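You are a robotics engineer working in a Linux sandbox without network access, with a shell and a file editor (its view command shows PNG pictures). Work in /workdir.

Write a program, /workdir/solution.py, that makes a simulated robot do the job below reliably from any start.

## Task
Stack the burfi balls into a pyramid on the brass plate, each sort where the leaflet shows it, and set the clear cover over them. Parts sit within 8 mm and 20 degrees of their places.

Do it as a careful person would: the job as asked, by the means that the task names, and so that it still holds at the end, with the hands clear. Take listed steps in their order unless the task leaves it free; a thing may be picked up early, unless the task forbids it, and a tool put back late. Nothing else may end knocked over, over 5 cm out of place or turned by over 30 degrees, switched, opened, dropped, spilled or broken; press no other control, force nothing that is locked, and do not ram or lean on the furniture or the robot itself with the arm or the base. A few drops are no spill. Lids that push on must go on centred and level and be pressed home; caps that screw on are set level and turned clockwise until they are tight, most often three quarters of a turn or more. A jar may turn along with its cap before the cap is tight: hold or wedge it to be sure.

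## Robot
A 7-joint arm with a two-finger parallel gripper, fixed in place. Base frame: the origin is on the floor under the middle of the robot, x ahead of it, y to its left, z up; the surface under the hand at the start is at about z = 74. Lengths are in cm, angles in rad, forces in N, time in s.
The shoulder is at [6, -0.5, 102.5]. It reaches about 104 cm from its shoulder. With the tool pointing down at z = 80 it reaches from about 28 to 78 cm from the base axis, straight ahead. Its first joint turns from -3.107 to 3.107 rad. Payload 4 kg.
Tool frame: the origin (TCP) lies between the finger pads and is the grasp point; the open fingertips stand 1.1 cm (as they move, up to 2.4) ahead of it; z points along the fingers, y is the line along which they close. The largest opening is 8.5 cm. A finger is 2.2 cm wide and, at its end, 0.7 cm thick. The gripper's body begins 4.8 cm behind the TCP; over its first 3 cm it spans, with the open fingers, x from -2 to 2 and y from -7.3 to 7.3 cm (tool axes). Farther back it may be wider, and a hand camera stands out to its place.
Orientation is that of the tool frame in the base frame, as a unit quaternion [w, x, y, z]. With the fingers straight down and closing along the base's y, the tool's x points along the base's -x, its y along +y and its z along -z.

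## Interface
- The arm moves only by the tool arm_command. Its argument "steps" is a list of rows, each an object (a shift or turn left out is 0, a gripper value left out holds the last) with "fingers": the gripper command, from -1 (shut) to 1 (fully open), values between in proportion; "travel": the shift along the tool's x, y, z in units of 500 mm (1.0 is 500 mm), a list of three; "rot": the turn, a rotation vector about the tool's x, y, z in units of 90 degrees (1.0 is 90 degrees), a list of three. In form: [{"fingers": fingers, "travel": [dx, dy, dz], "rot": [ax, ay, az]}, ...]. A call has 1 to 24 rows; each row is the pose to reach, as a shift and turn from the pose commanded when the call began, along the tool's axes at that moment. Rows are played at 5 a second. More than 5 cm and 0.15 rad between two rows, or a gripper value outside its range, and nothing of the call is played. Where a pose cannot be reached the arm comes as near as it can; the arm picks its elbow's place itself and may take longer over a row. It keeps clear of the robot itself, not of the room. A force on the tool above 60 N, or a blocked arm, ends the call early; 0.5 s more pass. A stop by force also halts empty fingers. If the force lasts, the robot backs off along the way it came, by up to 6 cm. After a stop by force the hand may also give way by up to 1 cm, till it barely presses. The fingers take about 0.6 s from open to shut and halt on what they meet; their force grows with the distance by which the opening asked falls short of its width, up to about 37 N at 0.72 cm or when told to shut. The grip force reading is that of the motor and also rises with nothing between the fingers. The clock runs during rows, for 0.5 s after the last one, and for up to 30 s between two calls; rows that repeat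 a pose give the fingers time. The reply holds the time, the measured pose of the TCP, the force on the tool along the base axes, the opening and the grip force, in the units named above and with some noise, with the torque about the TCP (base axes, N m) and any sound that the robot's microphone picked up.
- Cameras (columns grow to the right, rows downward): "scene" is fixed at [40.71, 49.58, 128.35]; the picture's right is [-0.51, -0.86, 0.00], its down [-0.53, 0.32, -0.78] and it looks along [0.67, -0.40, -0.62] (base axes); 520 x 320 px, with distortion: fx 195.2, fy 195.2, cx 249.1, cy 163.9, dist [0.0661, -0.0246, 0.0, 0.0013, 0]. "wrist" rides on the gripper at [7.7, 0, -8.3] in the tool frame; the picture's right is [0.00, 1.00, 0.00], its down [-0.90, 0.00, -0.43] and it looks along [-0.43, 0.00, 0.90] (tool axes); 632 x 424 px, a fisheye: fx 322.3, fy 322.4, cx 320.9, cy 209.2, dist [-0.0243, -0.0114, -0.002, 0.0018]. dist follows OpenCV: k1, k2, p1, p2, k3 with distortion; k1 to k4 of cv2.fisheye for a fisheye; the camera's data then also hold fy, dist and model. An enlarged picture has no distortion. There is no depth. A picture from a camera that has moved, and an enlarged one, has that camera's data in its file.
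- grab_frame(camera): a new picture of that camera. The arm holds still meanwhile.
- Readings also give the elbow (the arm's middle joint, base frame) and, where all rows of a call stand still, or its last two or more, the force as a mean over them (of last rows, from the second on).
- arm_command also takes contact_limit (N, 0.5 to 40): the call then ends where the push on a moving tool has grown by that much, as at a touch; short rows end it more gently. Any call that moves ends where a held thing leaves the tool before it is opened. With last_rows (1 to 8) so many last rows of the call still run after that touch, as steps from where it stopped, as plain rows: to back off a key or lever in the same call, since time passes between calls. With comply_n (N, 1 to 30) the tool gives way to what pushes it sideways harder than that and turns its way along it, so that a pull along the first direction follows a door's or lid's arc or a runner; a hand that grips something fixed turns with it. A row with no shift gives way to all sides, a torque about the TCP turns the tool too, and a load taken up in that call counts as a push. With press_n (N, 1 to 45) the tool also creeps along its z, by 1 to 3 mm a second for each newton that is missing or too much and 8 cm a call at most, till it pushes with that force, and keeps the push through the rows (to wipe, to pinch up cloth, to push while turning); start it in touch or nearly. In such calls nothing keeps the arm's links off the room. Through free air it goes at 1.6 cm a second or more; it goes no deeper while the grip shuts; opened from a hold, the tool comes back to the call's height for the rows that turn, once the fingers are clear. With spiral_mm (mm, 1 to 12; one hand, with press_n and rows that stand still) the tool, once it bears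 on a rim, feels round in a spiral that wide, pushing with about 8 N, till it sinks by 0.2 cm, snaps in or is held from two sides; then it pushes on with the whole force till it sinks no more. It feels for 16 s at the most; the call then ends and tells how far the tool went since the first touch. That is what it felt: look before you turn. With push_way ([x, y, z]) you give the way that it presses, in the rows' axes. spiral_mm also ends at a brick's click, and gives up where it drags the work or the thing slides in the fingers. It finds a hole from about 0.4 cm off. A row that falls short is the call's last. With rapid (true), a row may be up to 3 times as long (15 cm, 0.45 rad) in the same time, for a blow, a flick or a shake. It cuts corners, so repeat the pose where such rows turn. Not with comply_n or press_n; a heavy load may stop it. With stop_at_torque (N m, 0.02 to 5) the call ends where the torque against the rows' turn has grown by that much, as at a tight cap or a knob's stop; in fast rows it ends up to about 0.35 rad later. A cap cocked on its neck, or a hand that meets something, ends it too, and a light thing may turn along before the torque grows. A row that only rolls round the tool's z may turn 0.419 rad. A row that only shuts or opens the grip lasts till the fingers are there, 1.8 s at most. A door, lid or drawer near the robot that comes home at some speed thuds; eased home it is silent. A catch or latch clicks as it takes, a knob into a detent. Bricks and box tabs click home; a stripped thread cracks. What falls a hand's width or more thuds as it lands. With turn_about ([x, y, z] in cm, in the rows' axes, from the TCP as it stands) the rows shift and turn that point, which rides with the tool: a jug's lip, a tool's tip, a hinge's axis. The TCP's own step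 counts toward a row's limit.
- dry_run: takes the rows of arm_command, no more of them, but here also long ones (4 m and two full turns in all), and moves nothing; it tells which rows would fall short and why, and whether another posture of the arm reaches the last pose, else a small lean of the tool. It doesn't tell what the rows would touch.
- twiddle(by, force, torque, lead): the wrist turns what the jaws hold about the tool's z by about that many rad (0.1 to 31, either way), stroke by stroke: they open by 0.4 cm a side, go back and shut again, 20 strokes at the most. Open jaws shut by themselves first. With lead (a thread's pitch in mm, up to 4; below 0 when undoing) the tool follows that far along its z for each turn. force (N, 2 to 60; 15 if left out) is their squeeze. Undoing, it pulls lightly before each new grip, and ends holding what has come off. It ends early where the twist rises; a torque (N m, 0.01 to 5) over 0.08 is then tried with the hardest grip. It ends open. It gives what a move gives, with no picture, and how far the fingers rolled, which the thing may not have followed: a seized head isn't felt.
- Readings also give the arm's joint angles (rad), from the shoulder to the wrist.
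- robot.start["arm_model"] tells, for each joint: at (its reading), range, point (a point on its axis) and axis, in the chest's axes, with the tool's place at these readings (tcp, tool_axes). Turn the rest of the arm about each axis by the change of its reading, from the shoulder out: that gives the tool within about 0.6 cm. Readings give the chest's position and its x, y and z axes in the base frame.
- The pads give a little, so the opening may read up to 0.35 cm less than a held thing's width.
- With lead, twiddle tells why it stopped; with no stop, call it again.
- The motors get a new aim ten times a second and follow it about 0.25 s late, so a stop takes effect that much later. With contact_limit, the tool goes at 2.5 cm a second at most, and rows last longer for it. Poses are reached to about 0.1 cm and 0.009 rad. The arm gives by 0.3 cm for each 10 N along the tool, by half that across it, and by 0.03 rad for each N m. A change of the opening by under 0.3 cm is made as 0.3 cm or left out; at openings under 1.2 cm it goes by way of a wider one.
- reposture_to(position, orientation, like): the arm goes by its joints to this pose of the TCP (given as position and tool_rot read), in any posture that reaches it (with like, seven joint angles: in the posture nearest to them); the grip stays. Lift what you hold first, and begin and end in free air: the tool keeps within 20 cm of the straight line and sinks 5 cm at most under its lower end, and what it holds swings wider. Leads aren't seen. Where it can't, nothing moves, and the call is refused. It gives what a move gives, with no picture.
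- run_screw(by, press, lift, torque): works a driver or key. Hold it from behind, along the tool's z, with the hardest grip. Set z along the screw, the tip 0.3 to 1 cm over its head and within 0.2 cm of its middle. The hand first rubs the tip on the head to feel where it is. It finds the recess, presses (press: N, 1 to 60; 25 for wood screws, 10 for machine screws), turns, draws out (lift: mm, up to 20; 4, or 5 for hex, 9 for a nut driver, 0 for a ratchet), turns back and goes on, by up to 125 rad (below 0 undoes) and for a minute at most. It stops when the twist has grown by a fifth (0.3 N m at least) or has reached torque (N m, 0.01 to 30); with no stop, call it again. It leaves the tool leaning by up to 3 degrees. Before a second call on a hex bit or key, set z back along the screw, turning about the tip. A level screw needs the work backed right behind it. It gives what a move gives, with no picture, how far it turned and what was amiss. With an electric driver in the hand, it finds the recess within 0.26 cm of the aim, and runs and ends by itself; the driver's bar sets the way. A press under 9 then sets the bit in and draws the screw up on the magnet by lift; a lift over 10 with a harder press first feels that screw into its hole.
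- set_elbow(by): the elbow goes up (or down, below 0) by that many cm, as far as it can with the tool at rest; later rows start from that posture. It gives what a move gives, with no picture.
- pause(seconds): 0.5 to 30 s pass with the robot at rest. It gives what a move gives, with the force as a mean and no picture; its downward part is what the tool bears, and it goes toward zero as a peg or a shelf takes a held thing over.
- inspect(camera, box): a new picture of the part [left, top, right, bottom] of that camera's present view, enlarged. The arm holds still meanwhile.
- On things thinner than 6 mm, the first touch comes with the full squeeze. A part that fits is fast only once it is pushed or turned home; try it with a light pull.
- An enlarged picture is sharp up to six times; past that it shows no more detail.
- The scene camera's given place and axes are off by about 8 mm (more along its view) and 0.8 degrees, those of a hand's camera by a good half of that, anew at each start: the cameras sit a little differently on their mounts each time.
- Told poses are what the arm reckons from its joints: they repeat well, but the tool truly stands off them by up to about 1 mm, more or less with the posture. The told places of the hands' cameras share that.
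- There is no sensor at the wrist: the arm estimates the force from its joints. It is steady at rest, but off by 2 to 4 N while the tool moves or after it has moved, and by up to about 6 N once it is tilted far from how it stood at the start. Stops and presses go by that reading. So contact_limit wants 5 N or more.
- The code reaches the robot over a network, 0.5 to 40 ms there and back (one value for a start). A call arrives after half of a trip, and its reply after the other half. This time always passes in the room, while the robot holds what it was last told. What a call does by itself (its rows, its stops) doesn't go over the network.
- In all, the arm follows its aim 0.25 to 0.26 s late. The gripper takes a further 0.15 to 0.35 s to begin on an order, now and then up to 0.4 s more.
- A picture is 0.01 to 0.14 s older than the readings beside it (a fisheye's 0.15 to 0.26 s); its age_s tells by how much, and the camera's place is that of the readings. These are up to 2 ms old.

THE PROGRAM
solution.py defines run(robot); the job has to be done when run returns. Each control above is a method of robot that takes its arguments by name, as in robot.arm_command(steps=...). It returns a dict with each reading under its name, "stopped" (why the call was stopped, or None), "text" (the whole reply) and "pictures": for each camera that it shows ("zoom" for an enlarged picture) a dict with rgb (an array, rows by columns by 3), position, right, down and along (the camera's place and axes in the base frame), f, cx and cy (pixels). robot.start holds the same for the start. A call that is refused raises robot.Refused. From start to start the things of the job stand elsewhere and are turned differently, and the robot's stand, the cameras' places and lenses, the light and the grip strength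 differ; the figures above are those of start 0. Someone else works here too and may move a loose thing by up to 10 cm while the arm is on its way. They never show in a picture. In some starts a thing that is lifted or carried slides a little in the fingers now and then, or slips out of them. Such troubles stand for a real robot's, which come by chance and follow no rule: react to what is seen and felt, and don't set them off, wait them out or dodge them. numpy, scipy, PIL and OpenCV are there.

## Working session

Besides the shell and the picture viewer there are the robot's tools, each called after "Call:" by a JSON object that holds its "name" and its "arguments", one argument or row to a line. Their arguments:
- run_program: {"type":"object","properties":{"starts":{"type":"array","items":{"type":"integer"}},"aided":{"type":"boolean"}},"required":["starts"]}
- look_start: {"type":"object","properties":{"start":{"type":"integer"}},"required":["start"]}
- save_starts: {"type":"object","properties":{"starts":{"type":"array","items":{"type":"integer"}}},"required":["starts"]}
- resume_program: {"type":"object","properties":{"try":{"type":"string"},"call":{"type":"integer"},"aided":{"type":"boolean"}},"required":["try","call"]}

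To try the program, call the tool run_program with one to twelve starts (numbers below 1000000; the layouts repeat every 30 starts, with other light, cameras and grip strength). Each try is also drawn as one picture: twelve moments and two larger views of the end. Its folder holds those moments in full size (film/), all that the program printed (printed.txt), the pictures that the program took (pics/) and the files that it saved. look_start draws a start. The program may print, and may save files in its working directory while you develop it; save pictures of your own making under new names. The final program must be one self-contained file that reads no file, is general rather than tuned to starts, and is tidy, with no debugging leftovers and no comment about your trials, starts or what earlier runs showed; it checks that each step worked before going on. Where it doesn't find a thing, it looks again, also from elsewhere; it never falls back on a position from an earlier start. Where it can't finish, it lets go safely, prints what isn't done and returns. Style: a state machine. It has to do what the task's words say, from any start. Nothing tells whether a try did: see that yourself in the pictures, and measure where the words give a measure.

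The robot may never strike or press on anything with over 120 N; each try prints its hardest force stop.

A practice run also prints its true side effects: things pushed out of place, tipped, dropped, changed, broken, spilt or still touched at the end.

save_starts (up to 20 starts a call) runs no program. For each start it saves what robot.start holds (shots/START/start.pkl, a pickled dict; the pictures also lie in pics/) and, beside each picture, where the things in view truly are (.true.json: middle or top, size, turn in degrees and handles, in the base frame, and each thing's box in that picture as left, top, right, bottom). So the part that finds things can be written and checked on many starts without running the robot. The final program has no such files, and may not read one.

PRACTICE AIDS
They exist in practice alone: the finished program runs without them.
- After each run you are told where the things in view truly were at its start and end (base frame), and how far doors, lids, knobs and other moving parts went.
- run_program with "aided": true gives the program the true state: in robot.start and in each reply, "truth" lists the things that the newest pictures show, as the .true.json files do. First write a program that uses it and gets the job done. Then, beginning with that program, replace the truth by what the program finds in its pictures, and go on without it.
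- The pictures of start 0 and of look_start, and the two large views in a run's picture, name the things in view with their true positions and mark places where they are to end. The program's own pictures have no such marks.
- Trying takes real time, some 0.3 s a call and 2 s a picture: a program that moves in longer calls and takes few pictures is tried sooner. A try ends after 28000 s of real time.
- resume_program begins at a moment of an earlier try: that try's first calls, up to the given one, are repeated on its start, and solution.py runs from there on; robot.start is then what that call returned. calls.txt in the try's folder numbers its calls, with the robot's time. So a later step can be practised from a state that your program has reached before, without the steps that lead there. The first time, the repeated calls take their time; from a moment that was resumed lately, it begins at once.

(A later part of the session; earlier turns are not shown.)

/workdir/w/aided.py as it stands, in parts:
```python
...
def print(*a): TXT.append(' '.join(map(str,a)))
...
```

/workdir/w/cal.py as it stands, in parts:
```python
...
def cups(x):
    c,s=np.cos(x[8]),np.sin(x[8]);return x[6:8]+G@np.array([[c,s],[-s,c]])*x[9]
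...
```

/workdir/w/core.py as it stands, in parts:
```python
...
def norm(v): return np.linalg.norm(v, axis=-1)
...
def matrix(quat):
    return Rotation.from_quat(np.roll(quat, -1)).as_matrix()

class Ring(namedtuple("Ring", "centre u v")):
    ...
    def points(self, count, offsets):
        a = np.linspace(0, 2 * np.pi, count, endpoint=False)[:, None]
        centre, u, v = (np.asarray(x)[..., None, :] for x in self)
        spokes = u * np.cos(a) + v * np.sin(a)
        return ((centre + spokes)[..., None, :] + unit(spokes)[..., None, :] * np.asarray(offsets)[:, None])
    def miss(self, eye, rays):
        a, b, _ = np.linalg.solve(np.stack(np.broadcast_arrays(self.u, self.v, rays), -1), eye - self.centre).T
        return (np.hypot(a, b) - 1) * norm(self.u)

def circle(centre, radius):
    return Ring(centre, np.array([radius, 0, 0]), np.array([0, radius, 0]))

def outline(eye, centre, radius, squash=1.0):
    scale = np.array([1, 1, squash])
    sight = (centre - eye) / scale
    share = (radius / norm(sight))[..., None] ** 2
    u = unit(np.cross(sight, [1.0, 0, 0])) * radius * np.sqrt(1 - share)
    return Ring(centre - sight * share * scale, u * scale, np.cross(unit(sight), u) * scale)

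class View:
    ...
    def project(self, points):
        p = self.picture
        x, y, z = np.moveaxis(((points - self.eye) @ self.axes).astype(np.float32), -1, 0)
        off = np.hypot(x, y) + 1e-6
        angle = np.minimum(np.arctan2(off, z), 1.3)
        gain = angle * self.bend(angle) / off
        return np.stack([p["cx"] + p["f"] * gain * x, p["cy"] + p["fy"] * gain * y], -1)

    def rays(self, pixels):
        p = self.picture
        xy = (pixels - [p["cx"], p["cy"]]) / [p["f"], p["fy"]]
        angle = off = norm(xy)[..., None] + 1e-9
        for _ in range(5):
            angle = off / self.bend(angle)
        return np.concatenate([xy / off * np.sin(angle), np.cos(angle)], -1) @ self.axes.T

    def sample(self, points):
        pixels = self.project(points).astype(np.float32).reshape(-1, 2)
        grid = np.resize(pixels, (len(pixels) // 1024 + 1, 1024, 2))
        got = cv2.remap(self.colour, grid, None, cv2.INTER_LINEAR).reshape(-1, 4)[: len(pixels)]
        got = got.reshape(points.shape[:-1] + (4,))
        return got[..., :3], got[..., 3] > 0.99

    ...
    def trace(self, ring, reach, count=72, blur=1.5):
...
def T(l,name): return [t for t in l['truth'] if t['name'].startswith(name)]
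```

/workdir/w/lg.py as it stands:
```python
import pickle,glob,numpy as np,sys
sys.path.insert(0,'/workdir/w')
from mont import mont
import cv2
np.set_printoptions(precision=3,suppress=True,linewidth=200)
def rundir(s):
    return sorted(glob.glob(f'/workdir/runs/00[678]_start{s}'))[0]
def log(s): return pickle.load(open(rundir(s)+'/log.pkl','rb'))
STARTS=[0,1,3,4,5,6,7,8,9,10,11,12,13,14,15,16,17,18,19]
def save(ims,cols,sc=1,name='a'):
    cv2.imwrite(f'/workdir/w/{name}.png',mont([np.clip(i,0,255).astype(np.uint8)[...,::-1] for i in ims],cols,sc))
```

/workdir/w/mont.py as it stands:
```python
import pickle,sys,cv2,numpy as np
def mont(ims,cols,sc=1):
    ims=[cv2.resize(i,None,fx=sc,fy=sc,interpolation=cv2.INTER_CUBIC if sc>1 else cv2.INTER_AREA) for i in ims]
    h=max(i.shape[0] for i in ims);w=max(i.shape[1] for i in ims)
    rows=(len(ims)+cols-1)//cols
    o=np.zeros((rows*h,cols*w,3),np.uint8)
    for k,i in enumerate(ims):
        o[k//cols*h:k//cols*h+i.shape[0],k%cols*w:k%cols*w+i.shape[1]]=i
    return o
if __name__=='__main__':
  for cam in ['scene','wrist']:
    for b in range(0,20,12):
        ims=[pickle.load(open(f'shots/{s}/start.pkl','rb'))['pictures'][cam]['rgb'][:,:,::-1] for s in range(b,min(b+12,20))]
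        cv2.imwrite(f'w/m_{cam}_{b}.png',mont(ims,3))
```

```bash
cd /workdir/w; cat > t.py <<'E'
from lg import *
from core import *
C=pickle.load(open('cal1.pkl','rb'))
for s in STARTS:
    L=log(s); Ls=[l for l in L if l['tag']=='cal']
    A=[];b=[]
    for l in Ls:
        R=matrix(l['state']['tool_rot']); A.append(np.c_[R[:,:2],np.eye(3)]); b.append(l['pic']['position']-l['state']['position']+R[:,2]*8.3)
    A=np.vstack(A);b=np.concatenate(b);x=np.linalg.lstsq(A,b,rcond=None)[0]
    t=T(Ls[0],'brass')[0]
    # held ball offset along tool y
    d=[]
    for l in L:
        if l['tag']=='near':
            p=np.array(l['state']['position']);R=matrix(l['state']['tool_rot']);B=[np.array(q['centre']) for q in l['truth'] if 'ball' in q['name']]
            c=min(B,key=lambda q:norm(q-p-R[:,2]*1.7)); d.append(np.r_[R[:2,1],(c-p)@R[:,1]])
    d=np.array(d); o=np.linalg.lstsq(np.c_[d[:,:2],np.ones(len(d))],d[:,2],rcond=None)[0]
    print(s,x,abs(A@x-b).max().round(2),'plate err',C[s][6:8]-t['centre'][:2],'true-told',o)
E
time python t.py
```

```text
0 [ 7.686 -0.005  0.045 -0.055  0.059] 0.02 plate err [ 0.088 -0.118] true-told [-0.002  0.019  0.012]
1 [ 7.687 -0.002  0.017  0.08   0.074] 0.03 plate err [-0.002  0.084] true-told [-0.015  0.018  0.008]
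3 [7.675 0.007 0.032 0.043 0.061] 0.02 plate err [0.11  0.061] true-told [-0.052  0.041  0.004]
4 [ 7.697  0.015 -0.041 -0.068  0.08 ] 0.03 plate err [-0.063 -0.111] true-told [-0.002  0.013 -0.001]
5 [ 7.684 -0.004 -0.099 -0.017  0.1  ] 0.02 plate err [-0.094 -0.077] true-told [-0.011 -0.009  0.032]
6 [ 7.686 -0.005  0.084  0.044  0.076] 0.02 plate err [0.112 0.07 ] true-told [-0.108  0.011  0.041]
7 [ 7.69   0.01  -0.028  0.074  0.065] 0.02 plate err [0.065 0.028] true-told [ 0.001  0.085 -0.04 ]
8 [7.679 0.    0.065 0.017 0.059] 0.02 plate err [ 0.082 -0.047] true-told [ 0.027  0.046 -0.014]
9 [ 7.674 -0.007 -0.067  0.064  0.076] 0.02 plate err [-0.094 -0.086] true-told [ 0.119  0.115 -0.082]
10 [ 7.69  -0.007 -0.057 -0.02   0.063] 0.03 plate err [-0.056 -0.178] true-told [ 0.06   0.142 -0.028]
11 [ 7.691  0.    -0.056 -0.082  0.086] 0.03 plate err [-0.078 -0.101] true-told [ 0.011 -0.008 -0.027]
12 [7.7   0.002 0.003 0.059 0.059] 0.03 plate err [0.039 0.087] true-told [-0.021  0.018  0.028]
13 [ 7.688 -0.006 -0.034  0.08   0.079] 0.03 plate err [0.014 0.08 ] true-told [ 0.039  0.046 -0.051]
14 [ 7.7    0.008 -0.016  0.075  0.063] 0.02 plate err [0.231 0.006] true-told [-0.104  0.061 -0.029]
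15 [ 7.679 -0.001 -0.023  0.051  0.051] 0.02 plate err [-0.063  0.013] true-told [ 0.022 -0.001  0.012]
16 [7.674 0.001 0.027 0.079 0.087] 0.02 plate err [0.051 0.027] true-told [ 0.034  0.047 -0.001]
17 [7.686 0.006 0.032 0.051 0.056] 0.03 plate err [0.075 0.062] true-told [ 0.06  -0.013 -0.031]
18 [ 7.698  0.006 -0.001  0.087  0.077] 0.02 plate err [-0.052  0.069] true-told [ 0.012 -0.039  0.039]
19 [ 7.682 -0.006  0.027  0.052  0.06 ] 0.02 plate err [-0.007  0.081] true-told [ 0.042  0.012 -0.018]
real	0m1.108s
user	0m0.804s
sys	0m0.432s
```

```bash
cd /workdir/w; cat > t.py <<'E'
from lg import *
from core import *
import collections
D=collections.defaultdict(list)
for s in STARTS:
    L=log(s)
    e=np.array([l['pic']['position']-l['state']['position']-matrix(l['state']['tool_rot'])@[7.69,0,-8.3] for l in L]); e-=np.median(e,0)
    for l,x in zip(L,e): D[l['tag']].append(norm(x))
for k,v in D.items(): print(k,np.percentile(v,[50,90,100]))
print(open(rundir(0)+'/calls.txt').read()[:1500])
E
time python t.py; grep -h OFF ../runs/00[78]*/notes.txt | head -20; grep -c OFF ../runs/00[78]*/notes.txt; grep -h STOP ../runs/00[78]*/notes.txt
```

```text
survey [0.025 0.04  0.054]
cal [0.026 0.04  0.057]
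hover [0.027 0.044 0.061]
at [0.027 0.042 0.058]
gripped [0.026 0.041 0.06 ]
over [0.025 0.042 0.057]
near [0.027 0.043 0.065]
left [0.027 0.042 0.07 ]
after [0.025 0.04  0.063]
check [0.026 0.043 0.07 ]
coverfar [0.026 0.048 0.055]
coverhover [0.028 0.042 0.046]
coverat [0.022 0.041 0.045]
cvgrip [0.027 0.044 0.052]
cvlift [0.025 0.036 0.04 ]
cvback [0.024 0.033 0.038]
cvover [0.024 0.04  0.052]
cvnear [0.029 0.04  0.048]
cvdown [0.025 0.04  0.045]
cvdone [0.023 0.038 0.053]
1 12.4 s reposture_to
2 15.5 s arm_command
3 15.6 s grab_frame
4 18.9 s arm_command
5 18.9 s grab_frame
6 22.1 s arm_command
7 22.1 s grab_frame
8 25.2 s arm_command
9 25.2 s grab_frame
10 27.4 s arm_command
11 27.4 s grab_frame
12 31.4 s arm_command
13 31.4 s grab_frame
14 35.3 s arm_command
15 35.3 s grab_frame
16 39.3 s arm_command
17 39.3 s grab_frame
18 42.1 s arm_command
19 42.1 s grab_frame
20 43.5 s arm_command
21 45.8 s arm_command
22 45.8 s grab_frame
23 47.4 s arm_command
24 47.4 s grab_frame
25 51.3 s arm_command
26 51.4 s grab_frame
27 53.5 s arm_command
28 53.5 s grab_frame
29 55.7 s arm_command
30 57.0 s arm_command
31 58.9 s arm_command
32 59.0 s grab_frame
33 60.3 s arm_command
34 60.3 s grab_frame
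35 63.0 s arm_command
36 63.0 s grab_frame
37 64.4 s arm_command
38 66.7 s arm_command
39 66.7 s grab_frame
40 68.3 s arm_command
41 68.3 s grab_frame
42 72.5 s arm_command
43 72.5 s grab_frame
44 74.7 s arm_command
45 74.7 s grab_frame
46 76.8 s arm_command
47 78.2 s arm_command
48 80.1 s arm_command
49 80.1 s grab_frame
50 81.5 s arm_command
51 81.5 s grab_frame
52 84.4 s arm_command
53 84.4 s grab_frame
54 85.8 s arm_command
55 88.1 s arm_command
56 88.1 s grab_frame
57 89.7 s arm_command
58 89.7 s grab_frame
59 94.2 s arm_command
60 94.2 s grab_frame
61 96.4 s arm_command
62 96.5 s grab_frame
63 98.6 s arm_command
64 100.1 s arm_command
65 102.0 s arm_command
66 102.1 s grab_frame
67 103.4 s arm_command
68 103.5 s grab_frame
69 106.6 s arm_command
70 106.6 s gr
  OFF [-0.08 -0.12 -0.2 ]
  OFF [ 0.09 -0.05  0.2 ]
  OFF [ 0.24 -0.15 -0.1 ]
  OFF [ 0.06  0.14 -0.17]
  OFF [ 0.18 -0.03  0.15]
  OFF [-0.2  -0.03  0.07]
  OFF [ 0.15 -0.1  -0.12]
  OFF [-0.13  0.05  0.2 ]
  OFF [-0.21  0.11 -0.04]
  OFF [ 0.21  0.01 -0.12]
  OFF [-0.23 -0.05 -0.09]
  OFF [-0.12 -0.04 -0.17]
  OFF [ 0.27 -0.01 -0.  ]
  OFF [ 0.2  -0.03 -0.11]
  OFF [-0.18  0.03 -0.07]
  OFF [ 0.04  0.04 -0.19]
  OFF [ 0.06 -0.1   0.22]
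  OFF [-0.11 -0.07 -0.15]
  OFF [ 0.19  0.07 -0.05]
  OFF [ 0.24 -0.03 -0.07]
../runs/008_start10/notes.txt:3
../runs/008_start12/notes.txt:2
../runs/008_start13/notes.txt:5
../runs/008_start14/notes.txt:5
../runs/008_start15/notes.txt:1
../runs/008_start16/notes.txt:5
../runs/008_start17/notes.txt:0
../runs/008_start18/notes.txt:1
../runs/008_start19/notes.txt:1
../runs/008_start7/notes.txt:3
../runs/008_start8/notes.txt:1
../runs/008_start9/notes.txt:1
real	0m0.865s
user	0m0.720s
sys	0m0.342s
```

```bash
cd /workdir/w; cat > t.py <<'E'
import os; os.environ['OMP_NUM_THREADS']='1';os.environ['OPENBLAS_NUM_THREADS']='1'
from lg import *
from core import *
C=pickle.load(open('cal1.pkl','rb'))
rs=np.arange(8,10.3,.025); zs=np.arange(73.8,76.3,.05); M=np.zeros((len(zs),len(rs)))
for s in (0,3,5,6,7,9,10,13,15,17):
    L=log(s);x=C[s]
    for l in L:
        if l['tag'] in('cal','hover','survey') :
            v=View(l['pic'],l['state'],x[:6])
            if norm(v.eye[:2]-x[6:8])>22 or l.get('k',0)>3: continue
            for i,z in enumerate(zs):
                col,cl=v.sample(circle(np.r_[x[6:8],z],9).points(90,rs-9))
                g=norm(np.gradient(col,axis=1))*cl; M[i]+=(g/(g+.03)).mean(0)
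M=(M-M.min())/np.ptp(M)
pk=(M==maximum_filter(M,(9,7)))&(M>.4)
for i,j in zip(*np.nonzero(pk)): print(zs[i].round(2),rs[j].round(3),M[i,j].round(2))
cv2.imwrite('a.png',cv2.resize(cv2.applyColorMap((M[::-1]*255).astype(np.uint8),cv2.COLORMAP_JET),None,fx=6,fy=8))
E
time python t.py
```

```text
73.8 9.375 0.66
73.8 10.0 0.53
74.35 9.325 0.64
74.45 8.75 1.0
75.15 8.7 0.94
75.6 9.2 0.85
75.6 9.775 0.89
76.25 8.6 0.43
real	0m12.467s
user	0m10.910s
sys	0m1.410s
```

```bash
cd /workdir/w; cat > t.py <<'E'
import os; os.environ['OMP_NUM_THREADS']='1';os.environ['OPENBLAS_NUM_THREADS']='1'
from lg import *
from core import *
C=pickle.load(open('cal1.pkl','rb'))
VS=[]
for s in (0,3,4,5,6,7,9,10,11,13,14,15,18):
    L=log(s);x=C[s]
    for l in L[:1]+[l for l in L if l['tag'] in('coverfar','coverhover','coverat')]:
        t=T(l,'clear')
        if t: VS.append((s,l['tag'],View(l['pic'],l['state'],x[:6]),np.array(t[0]['centre'][:2])+x[6:8]-T(L[3],'brass')[0]['centre'][:2]))
def scan(rs,zs,thr):
    M=np.zeros((len(zs),len(rs)))
    for s,tag,v,c in VS:
        for i,z in enumerate(zs):
            col,cl=v.sample(circle(np.r_[c,z],rs[0]).points(60,rs-rs[0]))
            g=norm(np.gradient(col,axis=1))*cl; M[i]+=(g/(g+.03)).mean(0)
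    M=(M-M.min())/np.ptp(M)
    pk=(M==maximum_filter(M,(9,7)))&(M>thr)
    for i,j in zip(*np.nonzero(pk)): print(zs[i].round(2),rs[j].round(3),M[i,j].round(2))
scan(np.arange(8,9.2,.025),np.arange(73.5,77,.1),.5); print()
scan(np.arange(.7,1.8,.025),np.arange(83,87,.1),.5)
y=np.array([8.6,77.5,.75])
for reach in (1,.6,.4,.3,.3):
    obs=[(v,c,v.trace(outline(v.eye,np.r_[c,y[1]],y[0],y[2]),reach)[0]) for s,tag,v,c in VS]
    f=lambda y:[outline(v.eye,np.r_[c,y[1]],y[0],y[2]).miss(v.eye,v.rays(px)) for v,c,px in obs]
    y=least_squares(lambda y:np.concatenate(f(y)),y,loss='cauchy',f_scale=.1).x; print(y,np.median(abs(np.concatenate(f(y)))))
ims=[]
for s,tag,v,c in VS[:12]:
    im=cv2.resize(v.picture['rgb'],None,fx=2,fy=2,interpolation=cv2.INTER_CUBIC)
    P=v.project(outline(v.eye,np.r_[c,y[1]],y[0],y[2]).points(40,[0]))[:,0]*2+.5
    for p in P: cv2.circle(im,tuple(np.round(p).astype(int)),1,(255,0,0),-1)
    m=np.clip(P.mean(0).astype(int),[300,300],[964,548]); ims.append(im[m[1]-300:m[1]+300,m[0]-300:m[0]+300])
save(ims,4,.8)
E
time python t.py
```

```text
73.9 8.625 0.9
74.5 8.275 1.0

84.1 1.125 0.66
86.0 1.15 1.0
[ 8.54  76.737  0.953] 0.08726576536888586
[ 8.566 76.555  0.987] 0.09195606697887687
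[ 8.574 76.486  1.001] 0.08746569517154627
[ 8.576 76.509  0.997] 0.07816035574262656
[ 8.576 76.527  0.994] 0.07661207218147793
real	0m7.002s
user	0m5.842s
sys	0m1.043s
```

View /workdir/w/a.png

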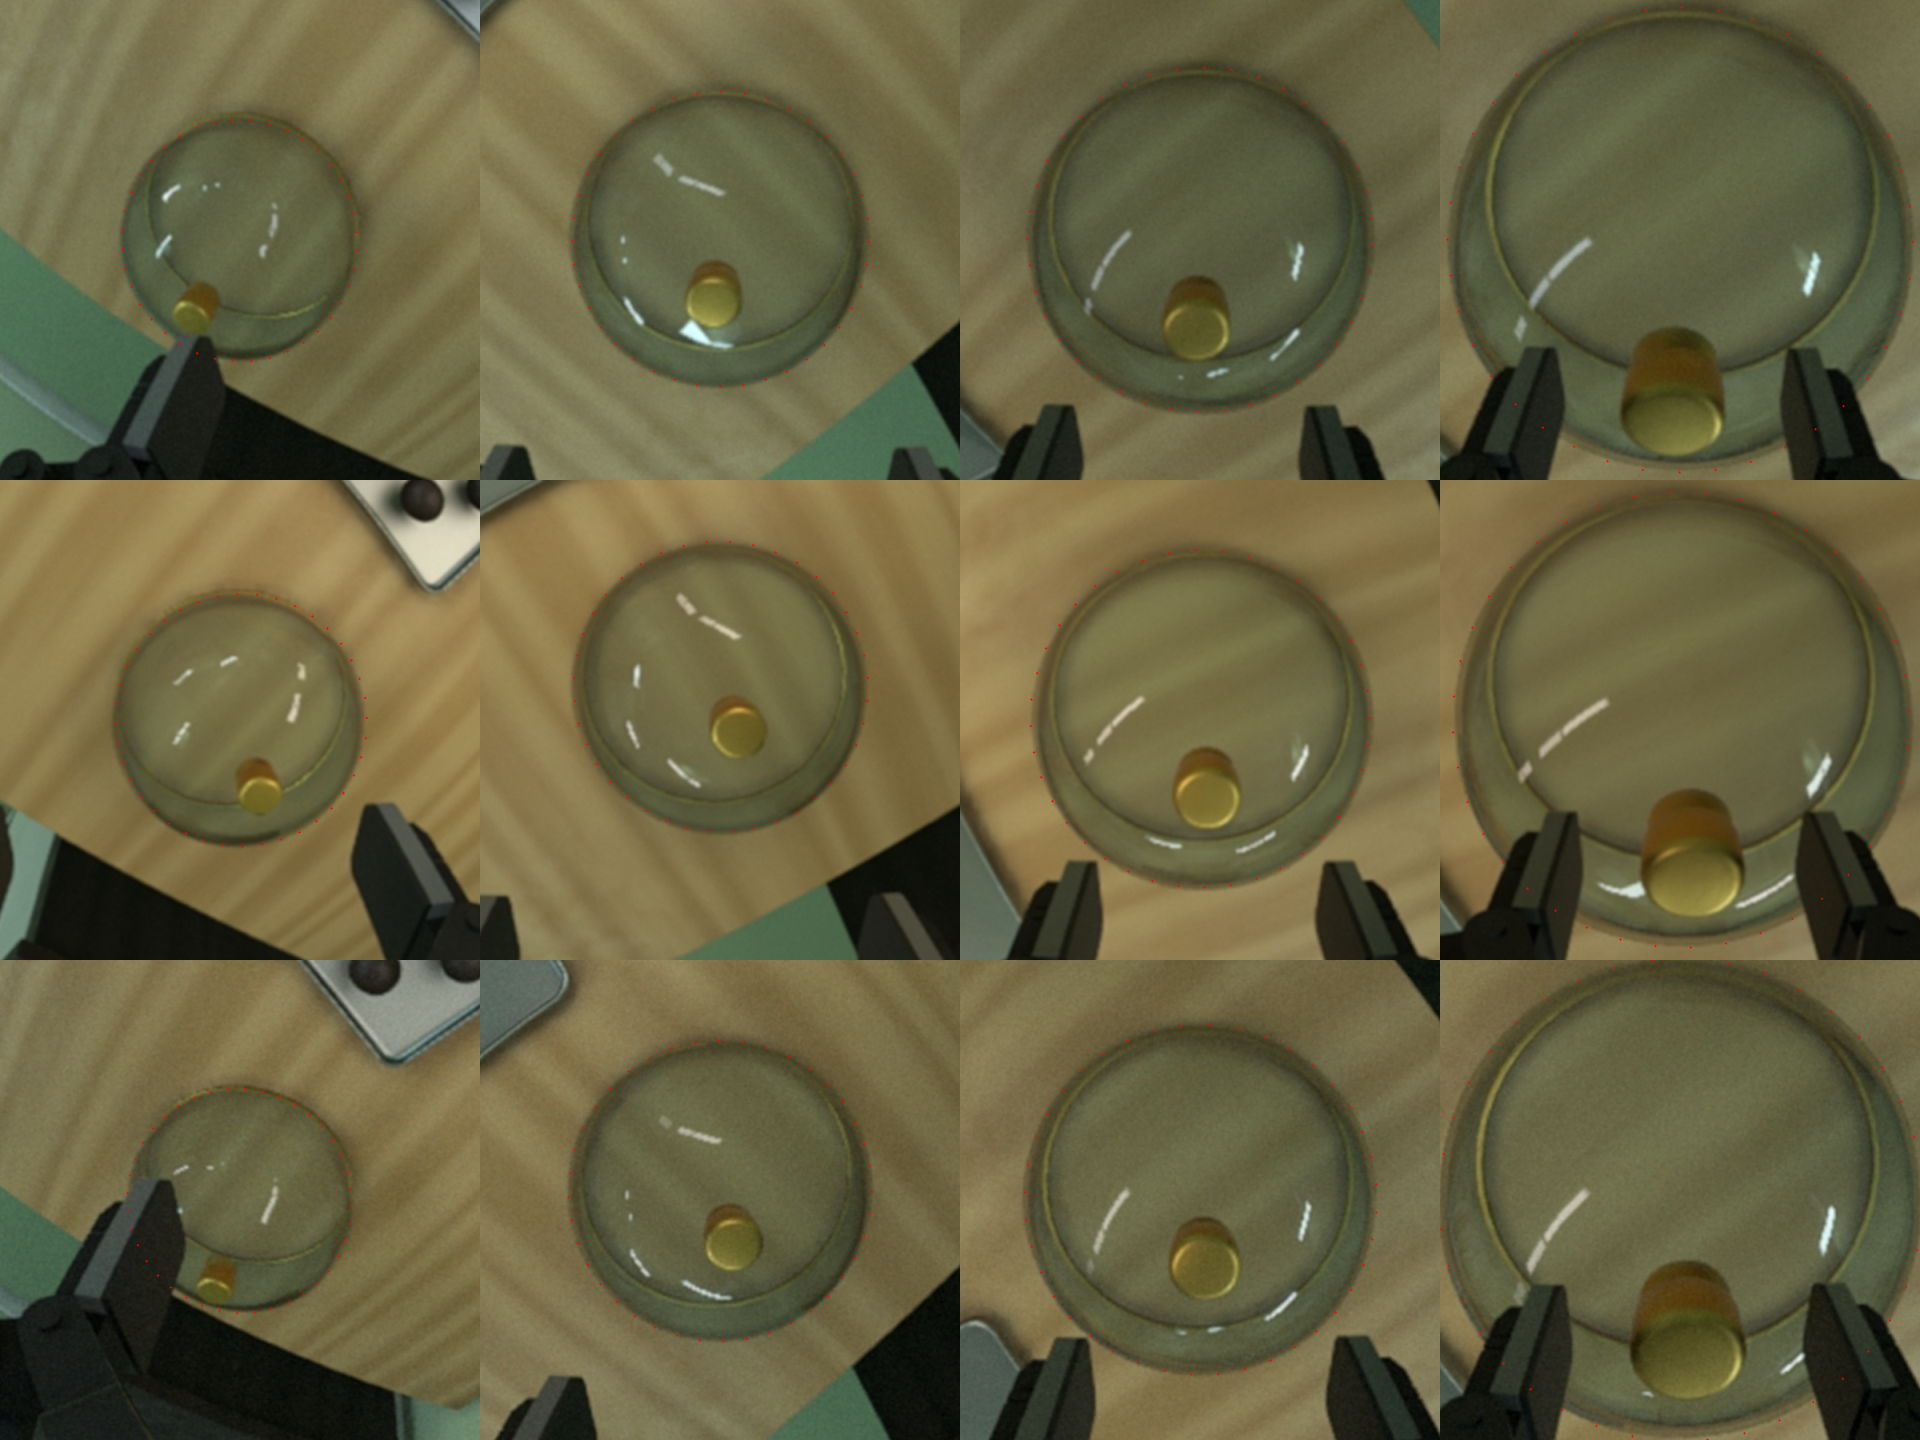

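```bash
cd /workdir/w; cat > t.py <<'E'
from lg import *
from core import *
for s in STARTS:
    L=log(s); out=[]
    for k in range(14):
        H=[]
        for l in L:
            if l.get('k')==k and l['tag'] in('gripped','over','near'):
                p=np.array(l['state']['position']);R=matrix(l['state']['tool_rot']);B=[np.array(q['centre']) for q in l['truth'] if 'ball' in q['name']]
                c=min(B,key=lambda q:norm(q-p-R[:,2]*1.7)); H.append(np.r_[(c-p)@R,l['state']['grip_width'],l['state']['gripper_force']])
        H=np.array(H)
        if np.ptp(H[:,2])>.17 or np.ptp(H[:,0])>.2: out.append((k,H[:,0].round(2).tolist(),H[:,2].round(2).tolist(),H[:,3].round(2).tolist(),H[0,4]))
    H=[]
    for l in L:
        if l['tag'] in('cvgrip','cvlift','cvback','cvover','cvnear') and T(l,'clear'):
            p=np.array(l['state']['position']);R=matrix(l['state']['tool_rot']);H.append((np.array(T(l,'clear')[0]['centre'])-p)@R)
    print(s,out,np.ptp(H,axis=0).round(2))
E
time python t.py; grep -h -e MOVED -e LOST ../runs/00[78]*/notes.txt | cut -c1-150
```

```text
0 [] [0.07 0.04 0.08]
1 [] [0.09 0.05 0.03]
3 [] [0.08 0.1  0.06]
4 [] [0.09 0.09 0.05]
5 [] [0.07 0.03 0.07]
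6 [(11, [0.51, 0.55, 0.53], [1.73, 2.01, 2.01], [3.08, 3.08, 3.08], np.float64(11.8))] [0.08 0.09 0.05]
7 [] [0.05 0.09 0.05]
8 [] [0.06 0.08 0.06]
9 [] [0.11 0.11 0.07]
10 [] [0.11 0.07 0.09]
11 [] [0.05 0.04 0.07]
12 [] [0.1  0.03 0.08]
13 [] [0.09 0.06 0.1 ]
14 [(5, [-0.34, -0.54, -0.54], [1.72, 1.73, 1.68], [3.13, 3.13, 3.13], np.float64(22.5)), (11, [0.41, 0.39, 0.5], [1.78, 2.21, 2.15], [3.13, 3.09, 3.09], np.float64(22.9))] [0.06 0.05 0.03]
15 [] [0.06 0.11 0.03]
16 [(6, [0.55, 0.61, 0.54], [1.76, 1.76, 2.09], [3.12, 3.12, 3.08], np.float64(25.1))] [0.04 0.14 0.09]
17 [] [ 9.29 45.43  9.67]
18 [] [0.07 0.06 0.04]
19 [] [0.08 0.04 0.06]
MOVED clear [ 61.  -39.9  80.1] [ 54.8 -45.6  80.1] coverat 410.8
real	0m3.436s
user	0m1.102s
sys	0m1.968s
```

```bash
cd /workdir/w; cat > p1.py <<'E'
"""Stacks the burfi balls into a pyramid on the brass plate and sets the clear cover over them.

Things are found in the hand camera's pictures by fitting their known outlines to the edges
there. Lengths are in cm and angles in rad, in the base frame unless noted otherwise.
"""

from collections import namedtuple
from itertools import combinations

import cv2
import numpy as np
from scipy.ndimage import gaussian_filter1d, maximum_filter, uniform_filter1d
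from scipy.optimize import least_squares
from scipy.spatial.transform import Rotation

UP = np.array([0.0, 0.0, 1.0])
TABLE = 74.0
BALL = 1.6  # radius
REST = TABLE + 2.0  # centre of a ball in a cup or on a tray
PITCH = 3.59  # from cup to cup
RISE = np.sqrt(4 * BALL**2 - PITCH**2 / 2)  # from layer to layer

# Circles of the things as (radius, height over the thing's underside).
CUP = (1.75, 1.4)
RIM = ((9.78, 1.6), (9.2, 1.6), (8.7, 1.15), (8.72, 0.4))
DOME = (8.55, 2.5)  # the sphere that follows the cover's flank
HOOP = (8.3, 0.5)
KNOB = ((1.17, 12.0), (1.13, 10.1))
PLATE_FLOOR = 0.4

# The leaflet's pyramid in the order of its steps: sort, place in cup pitches, layer.
Slot = namedtuple("Slot", "sort cell layer")
SLOTS = (
    [Slot("peanut", cell, 0) for cell in [(0, 0), (1, 0), (-1, 0), (0, 1), (0, -1)]]
    + [Slot("sesame", cell, 0) for cell in [(1, 1), (1, -1), (-1, 1), (-1, -1)]]
    + [Slot("peanut", cell, 1) for cell in [(0.5, 0.5), (-0.5, -0.5), (0.5, -0.5), (-0.5, 0.5)]]
    + [Slot("coconut", (0, 0), 2)]
)
Ball = namedtuple("Ball", "sort place")


# ------------------------------------------------------------------------------- geometry


def norm(v):
    return np.linalg.norm(v, axis=-1)


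def unit(v):
    return v / norm(v)[..., None]


def heading(angle):
    return np.array([np.cos(angle), np.sin(angle), 0.0])


def at_height(place, z):
    return np.array([place[0], place[1], z])


def grid(centre, span, step):
    """Places on a level square round the centre."""
    line = np.arange(-span, span + 1e-6, step)
    return centre + np.stack(np.broadcast_arrays(line[:, None], line, 0.0), -1)


def tip(gap):
    """How far the fingertips stand ahead of the TCP at this opening."""
    return np.sqrt(5.75**2 - (gap / 2 - 0.55) ** 2) - 3.3


class Plate(namedtuple("Plate", "base yaw")):
    """The plate: the middle of its underside and the turn of its rows of cups."""

    def under(self, slot):
        along, across = PITCH * np.array(slot.cell)
        return self.base + along * heading(self.yaw) + across * heading(self.yaw + np.pi / 2)

    def place(self, slot):
        return at_height(self.under(slot), REST + RISE * slot.layer)


class Ring(namedtuple("Ring", "centre axes radius")):
    """A circle in space, or a batch of them; axes holds two unit vectors in its plane."""

    @classmethod
    def level(cls, base, shape):
        return cls(base + shape[1] * UP, np.eye(3)[:2], shape[0])

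    @classmethod
    def outline(cls, eye, centre, radius=BALL):
        """Where a sphere's surface turns away from the eye."""
        sight = centre - eye
        share = (radius / norm(sight)) ** 2
        u = unit(np.cross(sight, [1.0, 0.0, 0.0]))
        axes = np.stack([u, np.cross(unit(sight), u)], -2)
        return cls(centre - sight * share[..., None], axes, radius * np.sqrt(1 - share))

    def points(self, count, offsets):
        """Points on count spokes, at these distances outside the circle."""
        angle = np.linspace(0, 2 * np.pi, count, endpoint=False)
        spokes = np.c_[np.cos(angle), np.sin(angle)] @ self.axes
        reach = np.add.outer(self.radius, offsets)[..., None, :, None]
        return self.centre[..., None, None, :] + spokes[..., None, :] * reach

    def miss(self, eye, rays):
        """How far outside the circle these rays pass."""
        normal = np.cross(*self.axes)
        hits = eye + rays * ((self.centre - eye) @ normal / (rays @ normal))[:, None]
        return norm(hits - self.centre) - self.radius


# --------------------------------------------------------------------------------- seeing


class View:
    """A picture of the hand camera, with its colours relative to those of the table.

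    The mount is the camera's place and rotation vector in the tool frame.
    """

    GAMMA = 0.7
    CONTRAST = np.array([[0.33, 0.33, 0.33], [2.0, -2.0, 0.0], [0.0, 1.0, -1.0]], np.float32).T

    def __init__(self, picture, tcp, tool, gap, mount, table_colour):
        self.lens, self.tcp, self.tool = picture, tcp, tool
        self.remount(mount)
        rgb = cv2.GaussianBlur(picture["rgb"].astype(np.float32), (0, 0), 0.8)
        tones = (rgb / table_colour) ** self.GAMMA
        self.image = np.dstack([tones, self._unhidden(rgb.shape, gap)]).astype(np.float32)

    def remount(self, mount):
        self.eye = self.tcp + self.tool @ mount[:3]
        self.axes = self.tool @ Rotation.from_rotvec(mount[3:]).as_matrix()

    def _unhidden(self, shape, gap):
        """The pixels that show neither the hand nor the lens's black border."""
        rays = self.rays(np.dstack(np.mgrid[: shape[0] : 2, : shape[1] : 2][::-1]) + 0.5)
        hidden = rays @ self.axes[:, 2] < np.cos(1.0)
        eye, rays = (self.eye - self.tcp) @ self.tool, rays @ self.tool
        for x in (1.3, 0.0, -1.3):
            hits = eye + rays * (x - eye[0]) / np.minimum(rays[..., :1], -1e-3)
            out, back = abs(hits[..., 1]) - gap / 2, tip(gap) - hits[..., 2]
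            width = np.interp(back, [0, 3, 3.5, 7], [1.1, 1.5, 2.8, 6])
            hidden |= (back > -0.25) & (out > -0.15) & (out < width) | (hits[..., 2] < -4.8)
        return cv2.resize(np.float32(~hidden), (shape[1], shape[0]))

    def _bend(self, angle):
        return np.polyval([*self.lens["dist"][::-1], 1], angle**2)

    def project(self, points):
        local = (points - self.eye) @ self.axes
        off = np.hypot(local[..., :1], local[..., 1:2]) + 1e-9
        angle = np.minimum(np.arctan2(off, local[..., 2:]), 1.3)
        flat = local[..., :2] * (angle * self._bend(angle) / off)
        return flat * [self.lens["f"], self.lens["fy"]] + [self.lens["cx"], self.lens["cy"]]

    def rays(self, pixels):
        flat = (pixels - [self.lens["cx"], self.lens["cy"]]) / [self.lens["f"], self.lens["fy"]]
        angle = off = norm(flat)[..., None] + 1e-9
        for _ in range(4):
            angle = off / self._bend(angle)
        return np.concatenate([flat / off * np.sin(angle), np.cos(angle)], -1) @ self.axes.T

    def sample(self, points, blockers=()):
        """The colours at these points and whether they are seen; blockers are balls in front."""
        pixels = self.project(points).astype(np.float32).reshape(-1, 2)
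        block = np.resize(pixels, (len(pixels) // 1024 + 1, 1024, 2))
        values = cv2.remap(self.image, block, None, cv2.INTER_LINEAR).reshape(-1, 4)
        values = values[: len(pixels)].reshape(points.shape[:-1] + (4,))
        seen = values[..., 3] > 0.99
        for centre in blockers:
            seen &= norm(np.cross(unit(points - self.eye), centre - self.eye)) > BALL + 0.1
        return values[..., :3], seen

    def support(self, ring, count=24, step=0.2):
        """From 0 to 1: how much of an edge runs along the ring."""
        colour, seen = self.sample(ring.points(count, [-step, step]))
        seen = seen.all(-1)
        jump = (colour[..., 1, :] - colour[..., 0, :]) @ self.CONTRAST * seen[..., None]
        jump = norm(uniform_filter1d(jump, 3, axis=-2, mode="wrap"))
        return (jump / (jump + 0.15) * seen).sum(-1) / np.maximum(seen.sum(-1), 0.6 * count)

    def trace(self, ring, reach, blockers=()):
        """The pixel of the sharpest edge near the ring on each spoke that can be seen."""
        points = ring.points(int(48 + 12 * ring.radius), np.linspace(-reach, reach, 25))
        colour, seen = self.sample(points, blockers)
        seen = seen.all(1)
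        colour = gaussian_filter1d(colour * seen[:, None, None], 1.5, axis=0, mode="wrap")
        slope = norm(np.gradient(colour[seen] @ self.CONTRAST, axis=1))
        weight = (slope / (slope.max(1, keepdims=True) + 1e-9)) ** 16 + 1e-9
        peak = slope.argmax(1)[:, None]
        weight *= abs(np.arange(25) - peak) < 3
        return self.project((points[seen] * weight[..., None]).sum(1) / weight.sum(1)[:, None])


def fit(views, rings_of, start, leeway, reaches, blockers=()):
    """Adjusts parameters until rings_of(view, parameters) lie on edges of the pictures.

    Each parameter is expected within about its leeway of the start.
    """
    start = best = np.array(start, float)
    for reach in reaches:
        edges = [[view.trace(ring, reach, blockers) for ring in rings_of(view, best)] for view in views]

        def misses(x):
            miss = np.concatenate(
                [
                    ring.miss(view.eye, view.rays(pixels))
                    for view, traces in zip(views, edges)
                    for ring, pixels in zip(rings_of(view, x), traces)
                ]
            )
            return np.r_[miss / np.hypot(miss, reach / 3), (x - start) / leeway]

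        best = least_squares(misses, best, x_scale=leeway, max_nfev=12, ftol=1e-4).x
    return best


def agreement(view, ring, reach=0.4, blockers=()):
    """The share of the ring that lies on an edge; 0 if too little of it can be seen."""
    miss = ring.miss(view.eye, view.rays(view.trace(ring, reach, blockers)))
    return np.mean(abs(miss) < 0.3 * reach) if len(miss) >= 16 else 0.0


def best_places(places, score, apart, count):
    """The places of the highest local peaks of a score."""
    peaks = (score == maximum_filter(score, apart)) & (score > 0)
    return places[peaks][np.argsort(-score[peaks])[:count]]


def rim_rings(base):
    return [Ring.level(base, shape) for shape in RIM]


def cup_rings(plate):
    return [Ring.level(plate.under(slot), CUP) for slot in SLOTS if slot.layer == 0]


def tint(view, ring, blockers=()):
    """Brightness, redness and yellowness inside a ring on a log scale, and its mottle."""
    inside = ring.radius * (np.sqrt(np.linspace(0.03, 0.6, 8)) - 1)
    colour, seen = view.sample(ring.points(24, inside), blockers)
    if seen.sum() < 30:
        return np.full(4, np.nan)
    logs = np.log(colour[seen] + 0.02) / View.GAMMA
    red, green, blue = np.median(logs, axis=0)
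    return np.array([green, red - green, green - blue, np.std(logs[:, 0] - logs[:, 1])])
E
cat > tc.py <<'E'
import os; os.environ['OMP_NUM_THREADS']='1';os.environ['OPENBLAS_NUM_THREADS']='1'
from lg import *
import time
from scipy.spatial.transform import Rotation
def T(l,name): return [t for t in l['truth'] if t['name'].startswith(name)]
def pose(l): return np.array(l['state']['position']),Rotation.from_quat(np.roll(l['state']['tool_rot'],-1)).as_matrix()
def told(l):
    p,R=pose(l);c=l['pic']
    return np.r_[(c['position']-p)@R,Rotation.from_matrix(R.T@np.array([c['right'],c['down'],c['along']]).T).as_rotvec()]
def wood(L): return np.median(L[1]['pic']['rgb'][:280:4,80:-80:4].reshape(-1,3),axis=0)
def mk(M,l,mount,w): return M.View(l['pic'],*pose(l),l['state']['grip_width'],mount,w)
def tplate(M,l):
    t=T(l,'brass')[0]; return M.Plate(np.r_[t['centre'][:2],74.],np.radians((t['yaw']+45)%90-45))
def tballs(l): return [(t['name'].split()[0],np.array(t['centre'])) for t in l['truth'] if 'ball' in t['name']]
E
cat > t.py <<'E'
from tc import *
import p1 as M
from p1 import *
def find_plate(view,centre,span):
    places=grid(centre,span,.4)
    score=sum(view.support(r,48,.2) for r in rim_rings(places)[::3])
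    out=[]
    for base in best_places(places,score,9,3):
        places=grid(base,1,.2)[...,None,:]+np.arange(-1.5,1.6,.5)[:,None]*UP
        yaws=np.radians(np.arange(-45,45,3))
        out.append(base)
    return out,np.sort(score[score==maximum_filter(score,9)])[::-1][:3]
for s in STARTS:
    L=log(s);w=wood(L);m=told(L[0]);pl=tplate(M,L[3])
    t0=time.time();v=mk(M,L[1],m,w);t1=time.time()
    o,sc=find_plate(v,np.array([55,5,74.]),24)
    print(s,w,[(b-pl.base)[:2].round(1).tolist() for b in o],sc,round(t1-t0,2),round(time.time()-t1,2),np.mean([tint(v,r) for r in cup_rings(pl)],0))
E
time python t.py
```

```text
0 [124. 115.  78.] [[0.7, -0.5], [6.3, 23.1], [5.9, 17.5]] [1.101 0.726 0.63 ] 0.05 0.5 [-0.97   0.598 -0.304  0.269]
1 [107.  94.  62.] [[0.8, 0.5], [-2.8, 25.3], [-1.2, 27.7]] [1.164 0.821 0.749] 0.03 0.44 [-1.167  0.759 -0.284  0.26 ]
3 [159. 135.  86.] [[0.2, 0.8], [3.4, 1.2], [3.0, 4.8]] [1.185 0.715 0.624] 0.02 0.39 [-0.99   0.636 -0.219  0.17 ]
4 [140. 124.  83.] [[-0.5, 0.5], [-0.5, 26.5], [-2.5, 26.1]] [1.047 0.768 0.718] 0.02 0.36 [-1.126  0.729 -0.273  0.181]
5 [178. 164. 117.] [[-0.2, 0.1], [12.2, 24.1], [7.0, 23.3]] [1.093 0.745 0.669] 0.02 0.33 [-1.191  0.733 -0.317  0.096]
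6 [147. 129.  88.] [[0.6, -0.3], [1.8, 24.5], [2.2, 26.5]] [1.167 0.819 0.777] 0.02 0.42 [-1.178  0.713 -0.286  0.151]
7 [175. 158. 104.] [[-0.1, -0.1], [3.9, -6.1], [4.7, -2.5]] [1.279 0.642 0.63 ] 0.02 0.37 [-1.09   0.691 -0.284  0.109]
8 [146. 130.  89.] [[0.3, -0.3], [-3.3, 7.3], [1.1, 6.9]] [1.266 0.66  0.62 ] 0.02 0.37 [-1.117  0.729 -0.325  0.148]
9 [167. 135.  83.] [[-0.3, -0.4], [-3.9, 3.2], [26.9, 2.8]] [1.417 0.844 0.734] 0.02 0.39 [-0.991  0.72  -0.181  0.151]
10 [129. 116.  82.] [[0.3, 0.3], [-6.9, 3.9], [3.5, -4.1]] [1.374 0.677 0.671] 0.02 0.37 [-1.05   0.694 -0.301  0.209]
11 [188. 167. 109.] [[-0.6, 0.1], [3.0, 0.9], [-10.2, 21.3]] [1.037 0.65  0.639] 0.02 0.36 [-0.975  0.628 -0.225  0.209]
12 [173. 150.  95.] [[-0.0, -0.2], [-5.6, 26.2], [-3.2, 26.2]] [1.391 0.694 0.663] 0.02 0.42 [-1.178  0.784 -0.275  0.118]
13 [148. 132.  90.] [[-0.4, 0.1], [-3.6, 4.1], [-4.0, 0.5]] [1.271 0.639 0.635] 0.02 0.38 [-1.274  0.796 -0.275  0.122]
14 [155. 144.  98.] [[-0.1, 0.2], [3.9, -3.4], [-8.5, 25.0]] [1.209 0.647 0.641] 0.02 0.35 [-1.139  0.756 -0.308  0.113]
15 [168. 147.  95.] [[0.2, -0.0], [3.4, -4.0], [4.6, 3.2]] [1.317 0.697 0.646] 0.02 0.38 [-1.151  0.802 -0.303  0.146]
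16 [162. 152. 104.] [[-0.1, 0.5], [3.1, 0.5], [-3.7, 18.1]] [1.248 0.671 0.628] 0.02 0.36 [-1.056  0.681 -0.247  0.167]
17 [142. 127.  86.] [[-0.5, 0.4], [0.7, 23.2], [1.5, 26.0]] [1.131 0.874 0.792] 0.02 0.38 [-1.102  0.766 -0.231  0.183]
18 [159. 139.  89.] [[-0.5, 0.2], [-6.1, 24.2], [-4.9, 17.8]] [1.176 0.732 0.662] 0.02 0.38 [-1.118  0.721 -0.25   0.191]
19 [190. 164. 109.] [[0.2, 0.2], [-5.4, 18.2], [-4.2, 5.4]] [1.309 0.721 0.672] 0.02 0.38 [-0.996  0.696 -0.135  0.123]
real	0m9.628s
user	0m8.171s
sys	0m1.439s
```

```bash
cd /workdir/w; cat >> p1.py <<'E'


def seek_plate(view, near, span):
    """The rough pose of what looks most like the plate within span of the given one."""
    places = grid(near.base, span, 0.4)
    rim = sum(view.support(ring, 48) for ring in rim_rings(places)[::3])
    places = grid(places[np.unravel_index(rim.argmax(), rim.shape)], 0.75, 0.15)
    yaws = near.yaw + np.radians(np.arange(-45, 45, 3))
    cups = np.array([sum(map(view.support, cup_rings(Plate(places, yaw)))) for yaw in yaws])
    turn, row, column = np.unravel_index(cups.argmax(), cups.shape)
    return Plate(places[row, column], yaws[turn])


def calibrate(views, plate, told):
    """The plate's pose and the camera's mount that make views of the empty plate agree."""

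    def rings_of(with_rim):
        def rings(view, x):
            view.remount(x[3:])
            plate = Plate(at_height(x, TABLE), x[2])
            return cup_rings(plate) + rim_rings(plate.base) * with_rim

        return rings

    leeway = np.r_[2, 2, 0.3, [0.5] * 3, [0.005] * 3]
    x = fit(views, rings_of(False), np.r_[plate.base[:2], plate.yaw, told], leeway, (1, 0.8, 0.6, 0.4))
    x = fit(views, rings_of(True), np.r_[x[:6], told[3:]], leeway / 2, (0.3, 0.2))
    return Plate(at_height(x, TABLE), x[2]), x[3:]
E
cat > t.py <<'E'
from tc import *
import p1 as M
from p1 import *
out={}
for s in STARTS:
    L=log(s);w=wood(L);m=told(L[0]);pl=tplate(M,L[3])
    vs=[mk(M,l,m,w) for l in [L[1]]+L[3:8]]
    t0=time.time();p=seek_plate(vs[0],Plate(np.array([55,5,74.]),0),24);p=seek_plate(vs[1],p,3);t1=time.time()
    e0=np.r_[(p.base-pl.base)[:2],np.degrees(p.yaw-pl.yaw)]
    p,mm=calibrate(vs,p,m)
    for v in vs:v.remount(mm)
    print(s,e0.round(1),np.r_[(p.base-pl.base)[:2],np.degrees(p.yaw-pl.yaw)].round(2),(mm-m)[:3].round(2),np.degrees(mm-m)[3:].round(2),np.array([np.mean([agreement(v,r,.2) for r in rim_rings(p.base)]) for v in vs]).round(2),round(t1-t0,1),round(time.time()-t1,1),flush=True)
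    out[s]=(p.base,p.yaw,mm)
pickle.dump(out,open('cal2.pkl','wb'))
E
time python t.py
```

```text
0 [ 0.7 -0.7  0. ] [ 0.05 -0.06 -0.42] [0.56 0.43 0.65] [0.09 0.25 0.06] [0.64 0.64 0.71 0.77 0.87 0.75] 0.9 4.1
1 [0.4 0.3 2. ] [ 0.   -0.03 -0.26] [ 0.34 -0.17 -0.31] [ 0.5  -0.49  0.94] [0.73 0.7  0.75 0.83 0.86 0.73] 0.9 3.2
3 [-0.   0.7 -1. ] [ 0.13  0.02 -0.03] [-0.22 -0.53 -0.07] [ 0.27 -0.07 -0.16] [0.37 0.67 0.69 0.82 0.82 0.76] 0.9 3.7
4 [-0.5  0.5  1. ] [ 0.01 -0.05  0.11] [-0.75 -0.4   0.82] [-0.24 -0.15 -0.19] [0.68 0.71 0.75 0.81 0.87 0.78] 0.9 2.3
5 [-0.2 -0.2 -1. ] [-0.   -0.06  0.34] [-0.22 -0.07  0.34] [-0.07  0.28 -0.31] [0.73 0.82 0.79 0.9  0.9  0.84] 0.9 2.0
6 [ 0.3 -0.3  0. ] [ 0.06 -0.03 -0.24] [ 0.25 -0.09  0.31] [-0.07  0.3   0.05] [0.77 0.75 0.78 0.88 0.88 0.79] 0.9 2.0
7 [-0.1  0.1 -1. ] [ 0.08 -0.06 -0.36] [ 0.1  -0.1  -0.15] [-0.19 -0.21  0.3 ] [0.57 0.72 0.73 0.86 0.89 0.76] 0.9 2.3
8 [ 0.2 -0.1  0. ] [ 0.04 -0.06 -0.17] [-0.03 -0.15  0.47] [-0.17  0.3  -0.15] [0.69 0.75 0.75 0.91 0.91 0.86] 0.8 1.9
9 [-0.1 -0.3 -1. ] [-0.03 -0.13 -0.06] [0.03 0.08 0.1 ] [-0.45 -0.02  0.17] [0.69 0.69 0.74 0.79 0.88 0.79] 0.7 2.0
10 [ 0.4  0.3 -1. ] [-0.02 -0.14  0.12] [ 0.56 -0.5   0.19] [-0.3  -0.5  -0.22] [0.76 0.74 0.85 0.83 0.9  0.74] 0.8 2.5
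11 [-0.5 -0.3  0. ] [-0.01 -0.01  0.07] [-0.05  0.35 -0.52] [-0.27 -0.39  0.75] [0.39 0.63 0.7  0.74 0.8  0.8 ] 0.8 3.7
12 [ 0.  -0.2  1. ] [-0.01 -0.04 -0.33] [-0.02  0.24  0.14] [ 0.19 -0.06 -0.07] [0.69 0.7  0.84 0.79 0.89 0.77] 0.8 2.0
13 [-0.4  0.  -1. ] [ 0.07 -0.01 -0.07] [-0.5   0.08  0.08] [ 0.09  0.04 -0.21] [0.8  0.69 0.77 0.85 0.87 0.83] 0.8 2.0
14 [0.1 0.1 1. ] [ 0.17 -0.08 -0.  ] [-0.12 -0.04  0.21] [ 0.03 -0.22  0.03] [0.61 0.7  0.74 0.74 0.79 0.8 ] 0.9 2.5
15 [0.1 0.2 0. ] [-0.   -0.02 -0.37] [ 0.11 -0.27 -0.55] [0.12 0.14 0.  ] [0.66 0.71 0.77 0.86 0.82 0.77] 0.8 2.0
16 [-0.   0.4  0. ] [ 0.01 -0.04 -0.13] [ 0.19 -0.36 -0.4 ] [-0.11 -0.59 -0.28] [0.51 0.63 0.73 0.71 0.79 0.84] 0.9 3.0
17 [-0.4  0.2  1. ] [-0.   -0.    0.31] [-0.22  0.   -0.57] [ 0.19 -0.24  0.  ] [0.67 0.65 0.74 0.8  0.81 0.84] 0.9 2.3
18 [-0.8 -0.1  1. ] [-0.02 -0.   -0.12] [-0.79 -0.09  1.15] [-0.74  0.04  0.09] [0.27 0.52 0.75 0.78 0.9  0.75] 0.8 3.0
19 [-0.2  0.3  0. ] [-0.05 -0.03  0.12] [-0.2  -0.26  0.04] [0.21 0.1  0.07] [0.57 0.68 0.75 0.86 0.81 0.76] 0.8 2.4
real	1m9.213s
user	1m6.602s
sys	0m2.430s
```

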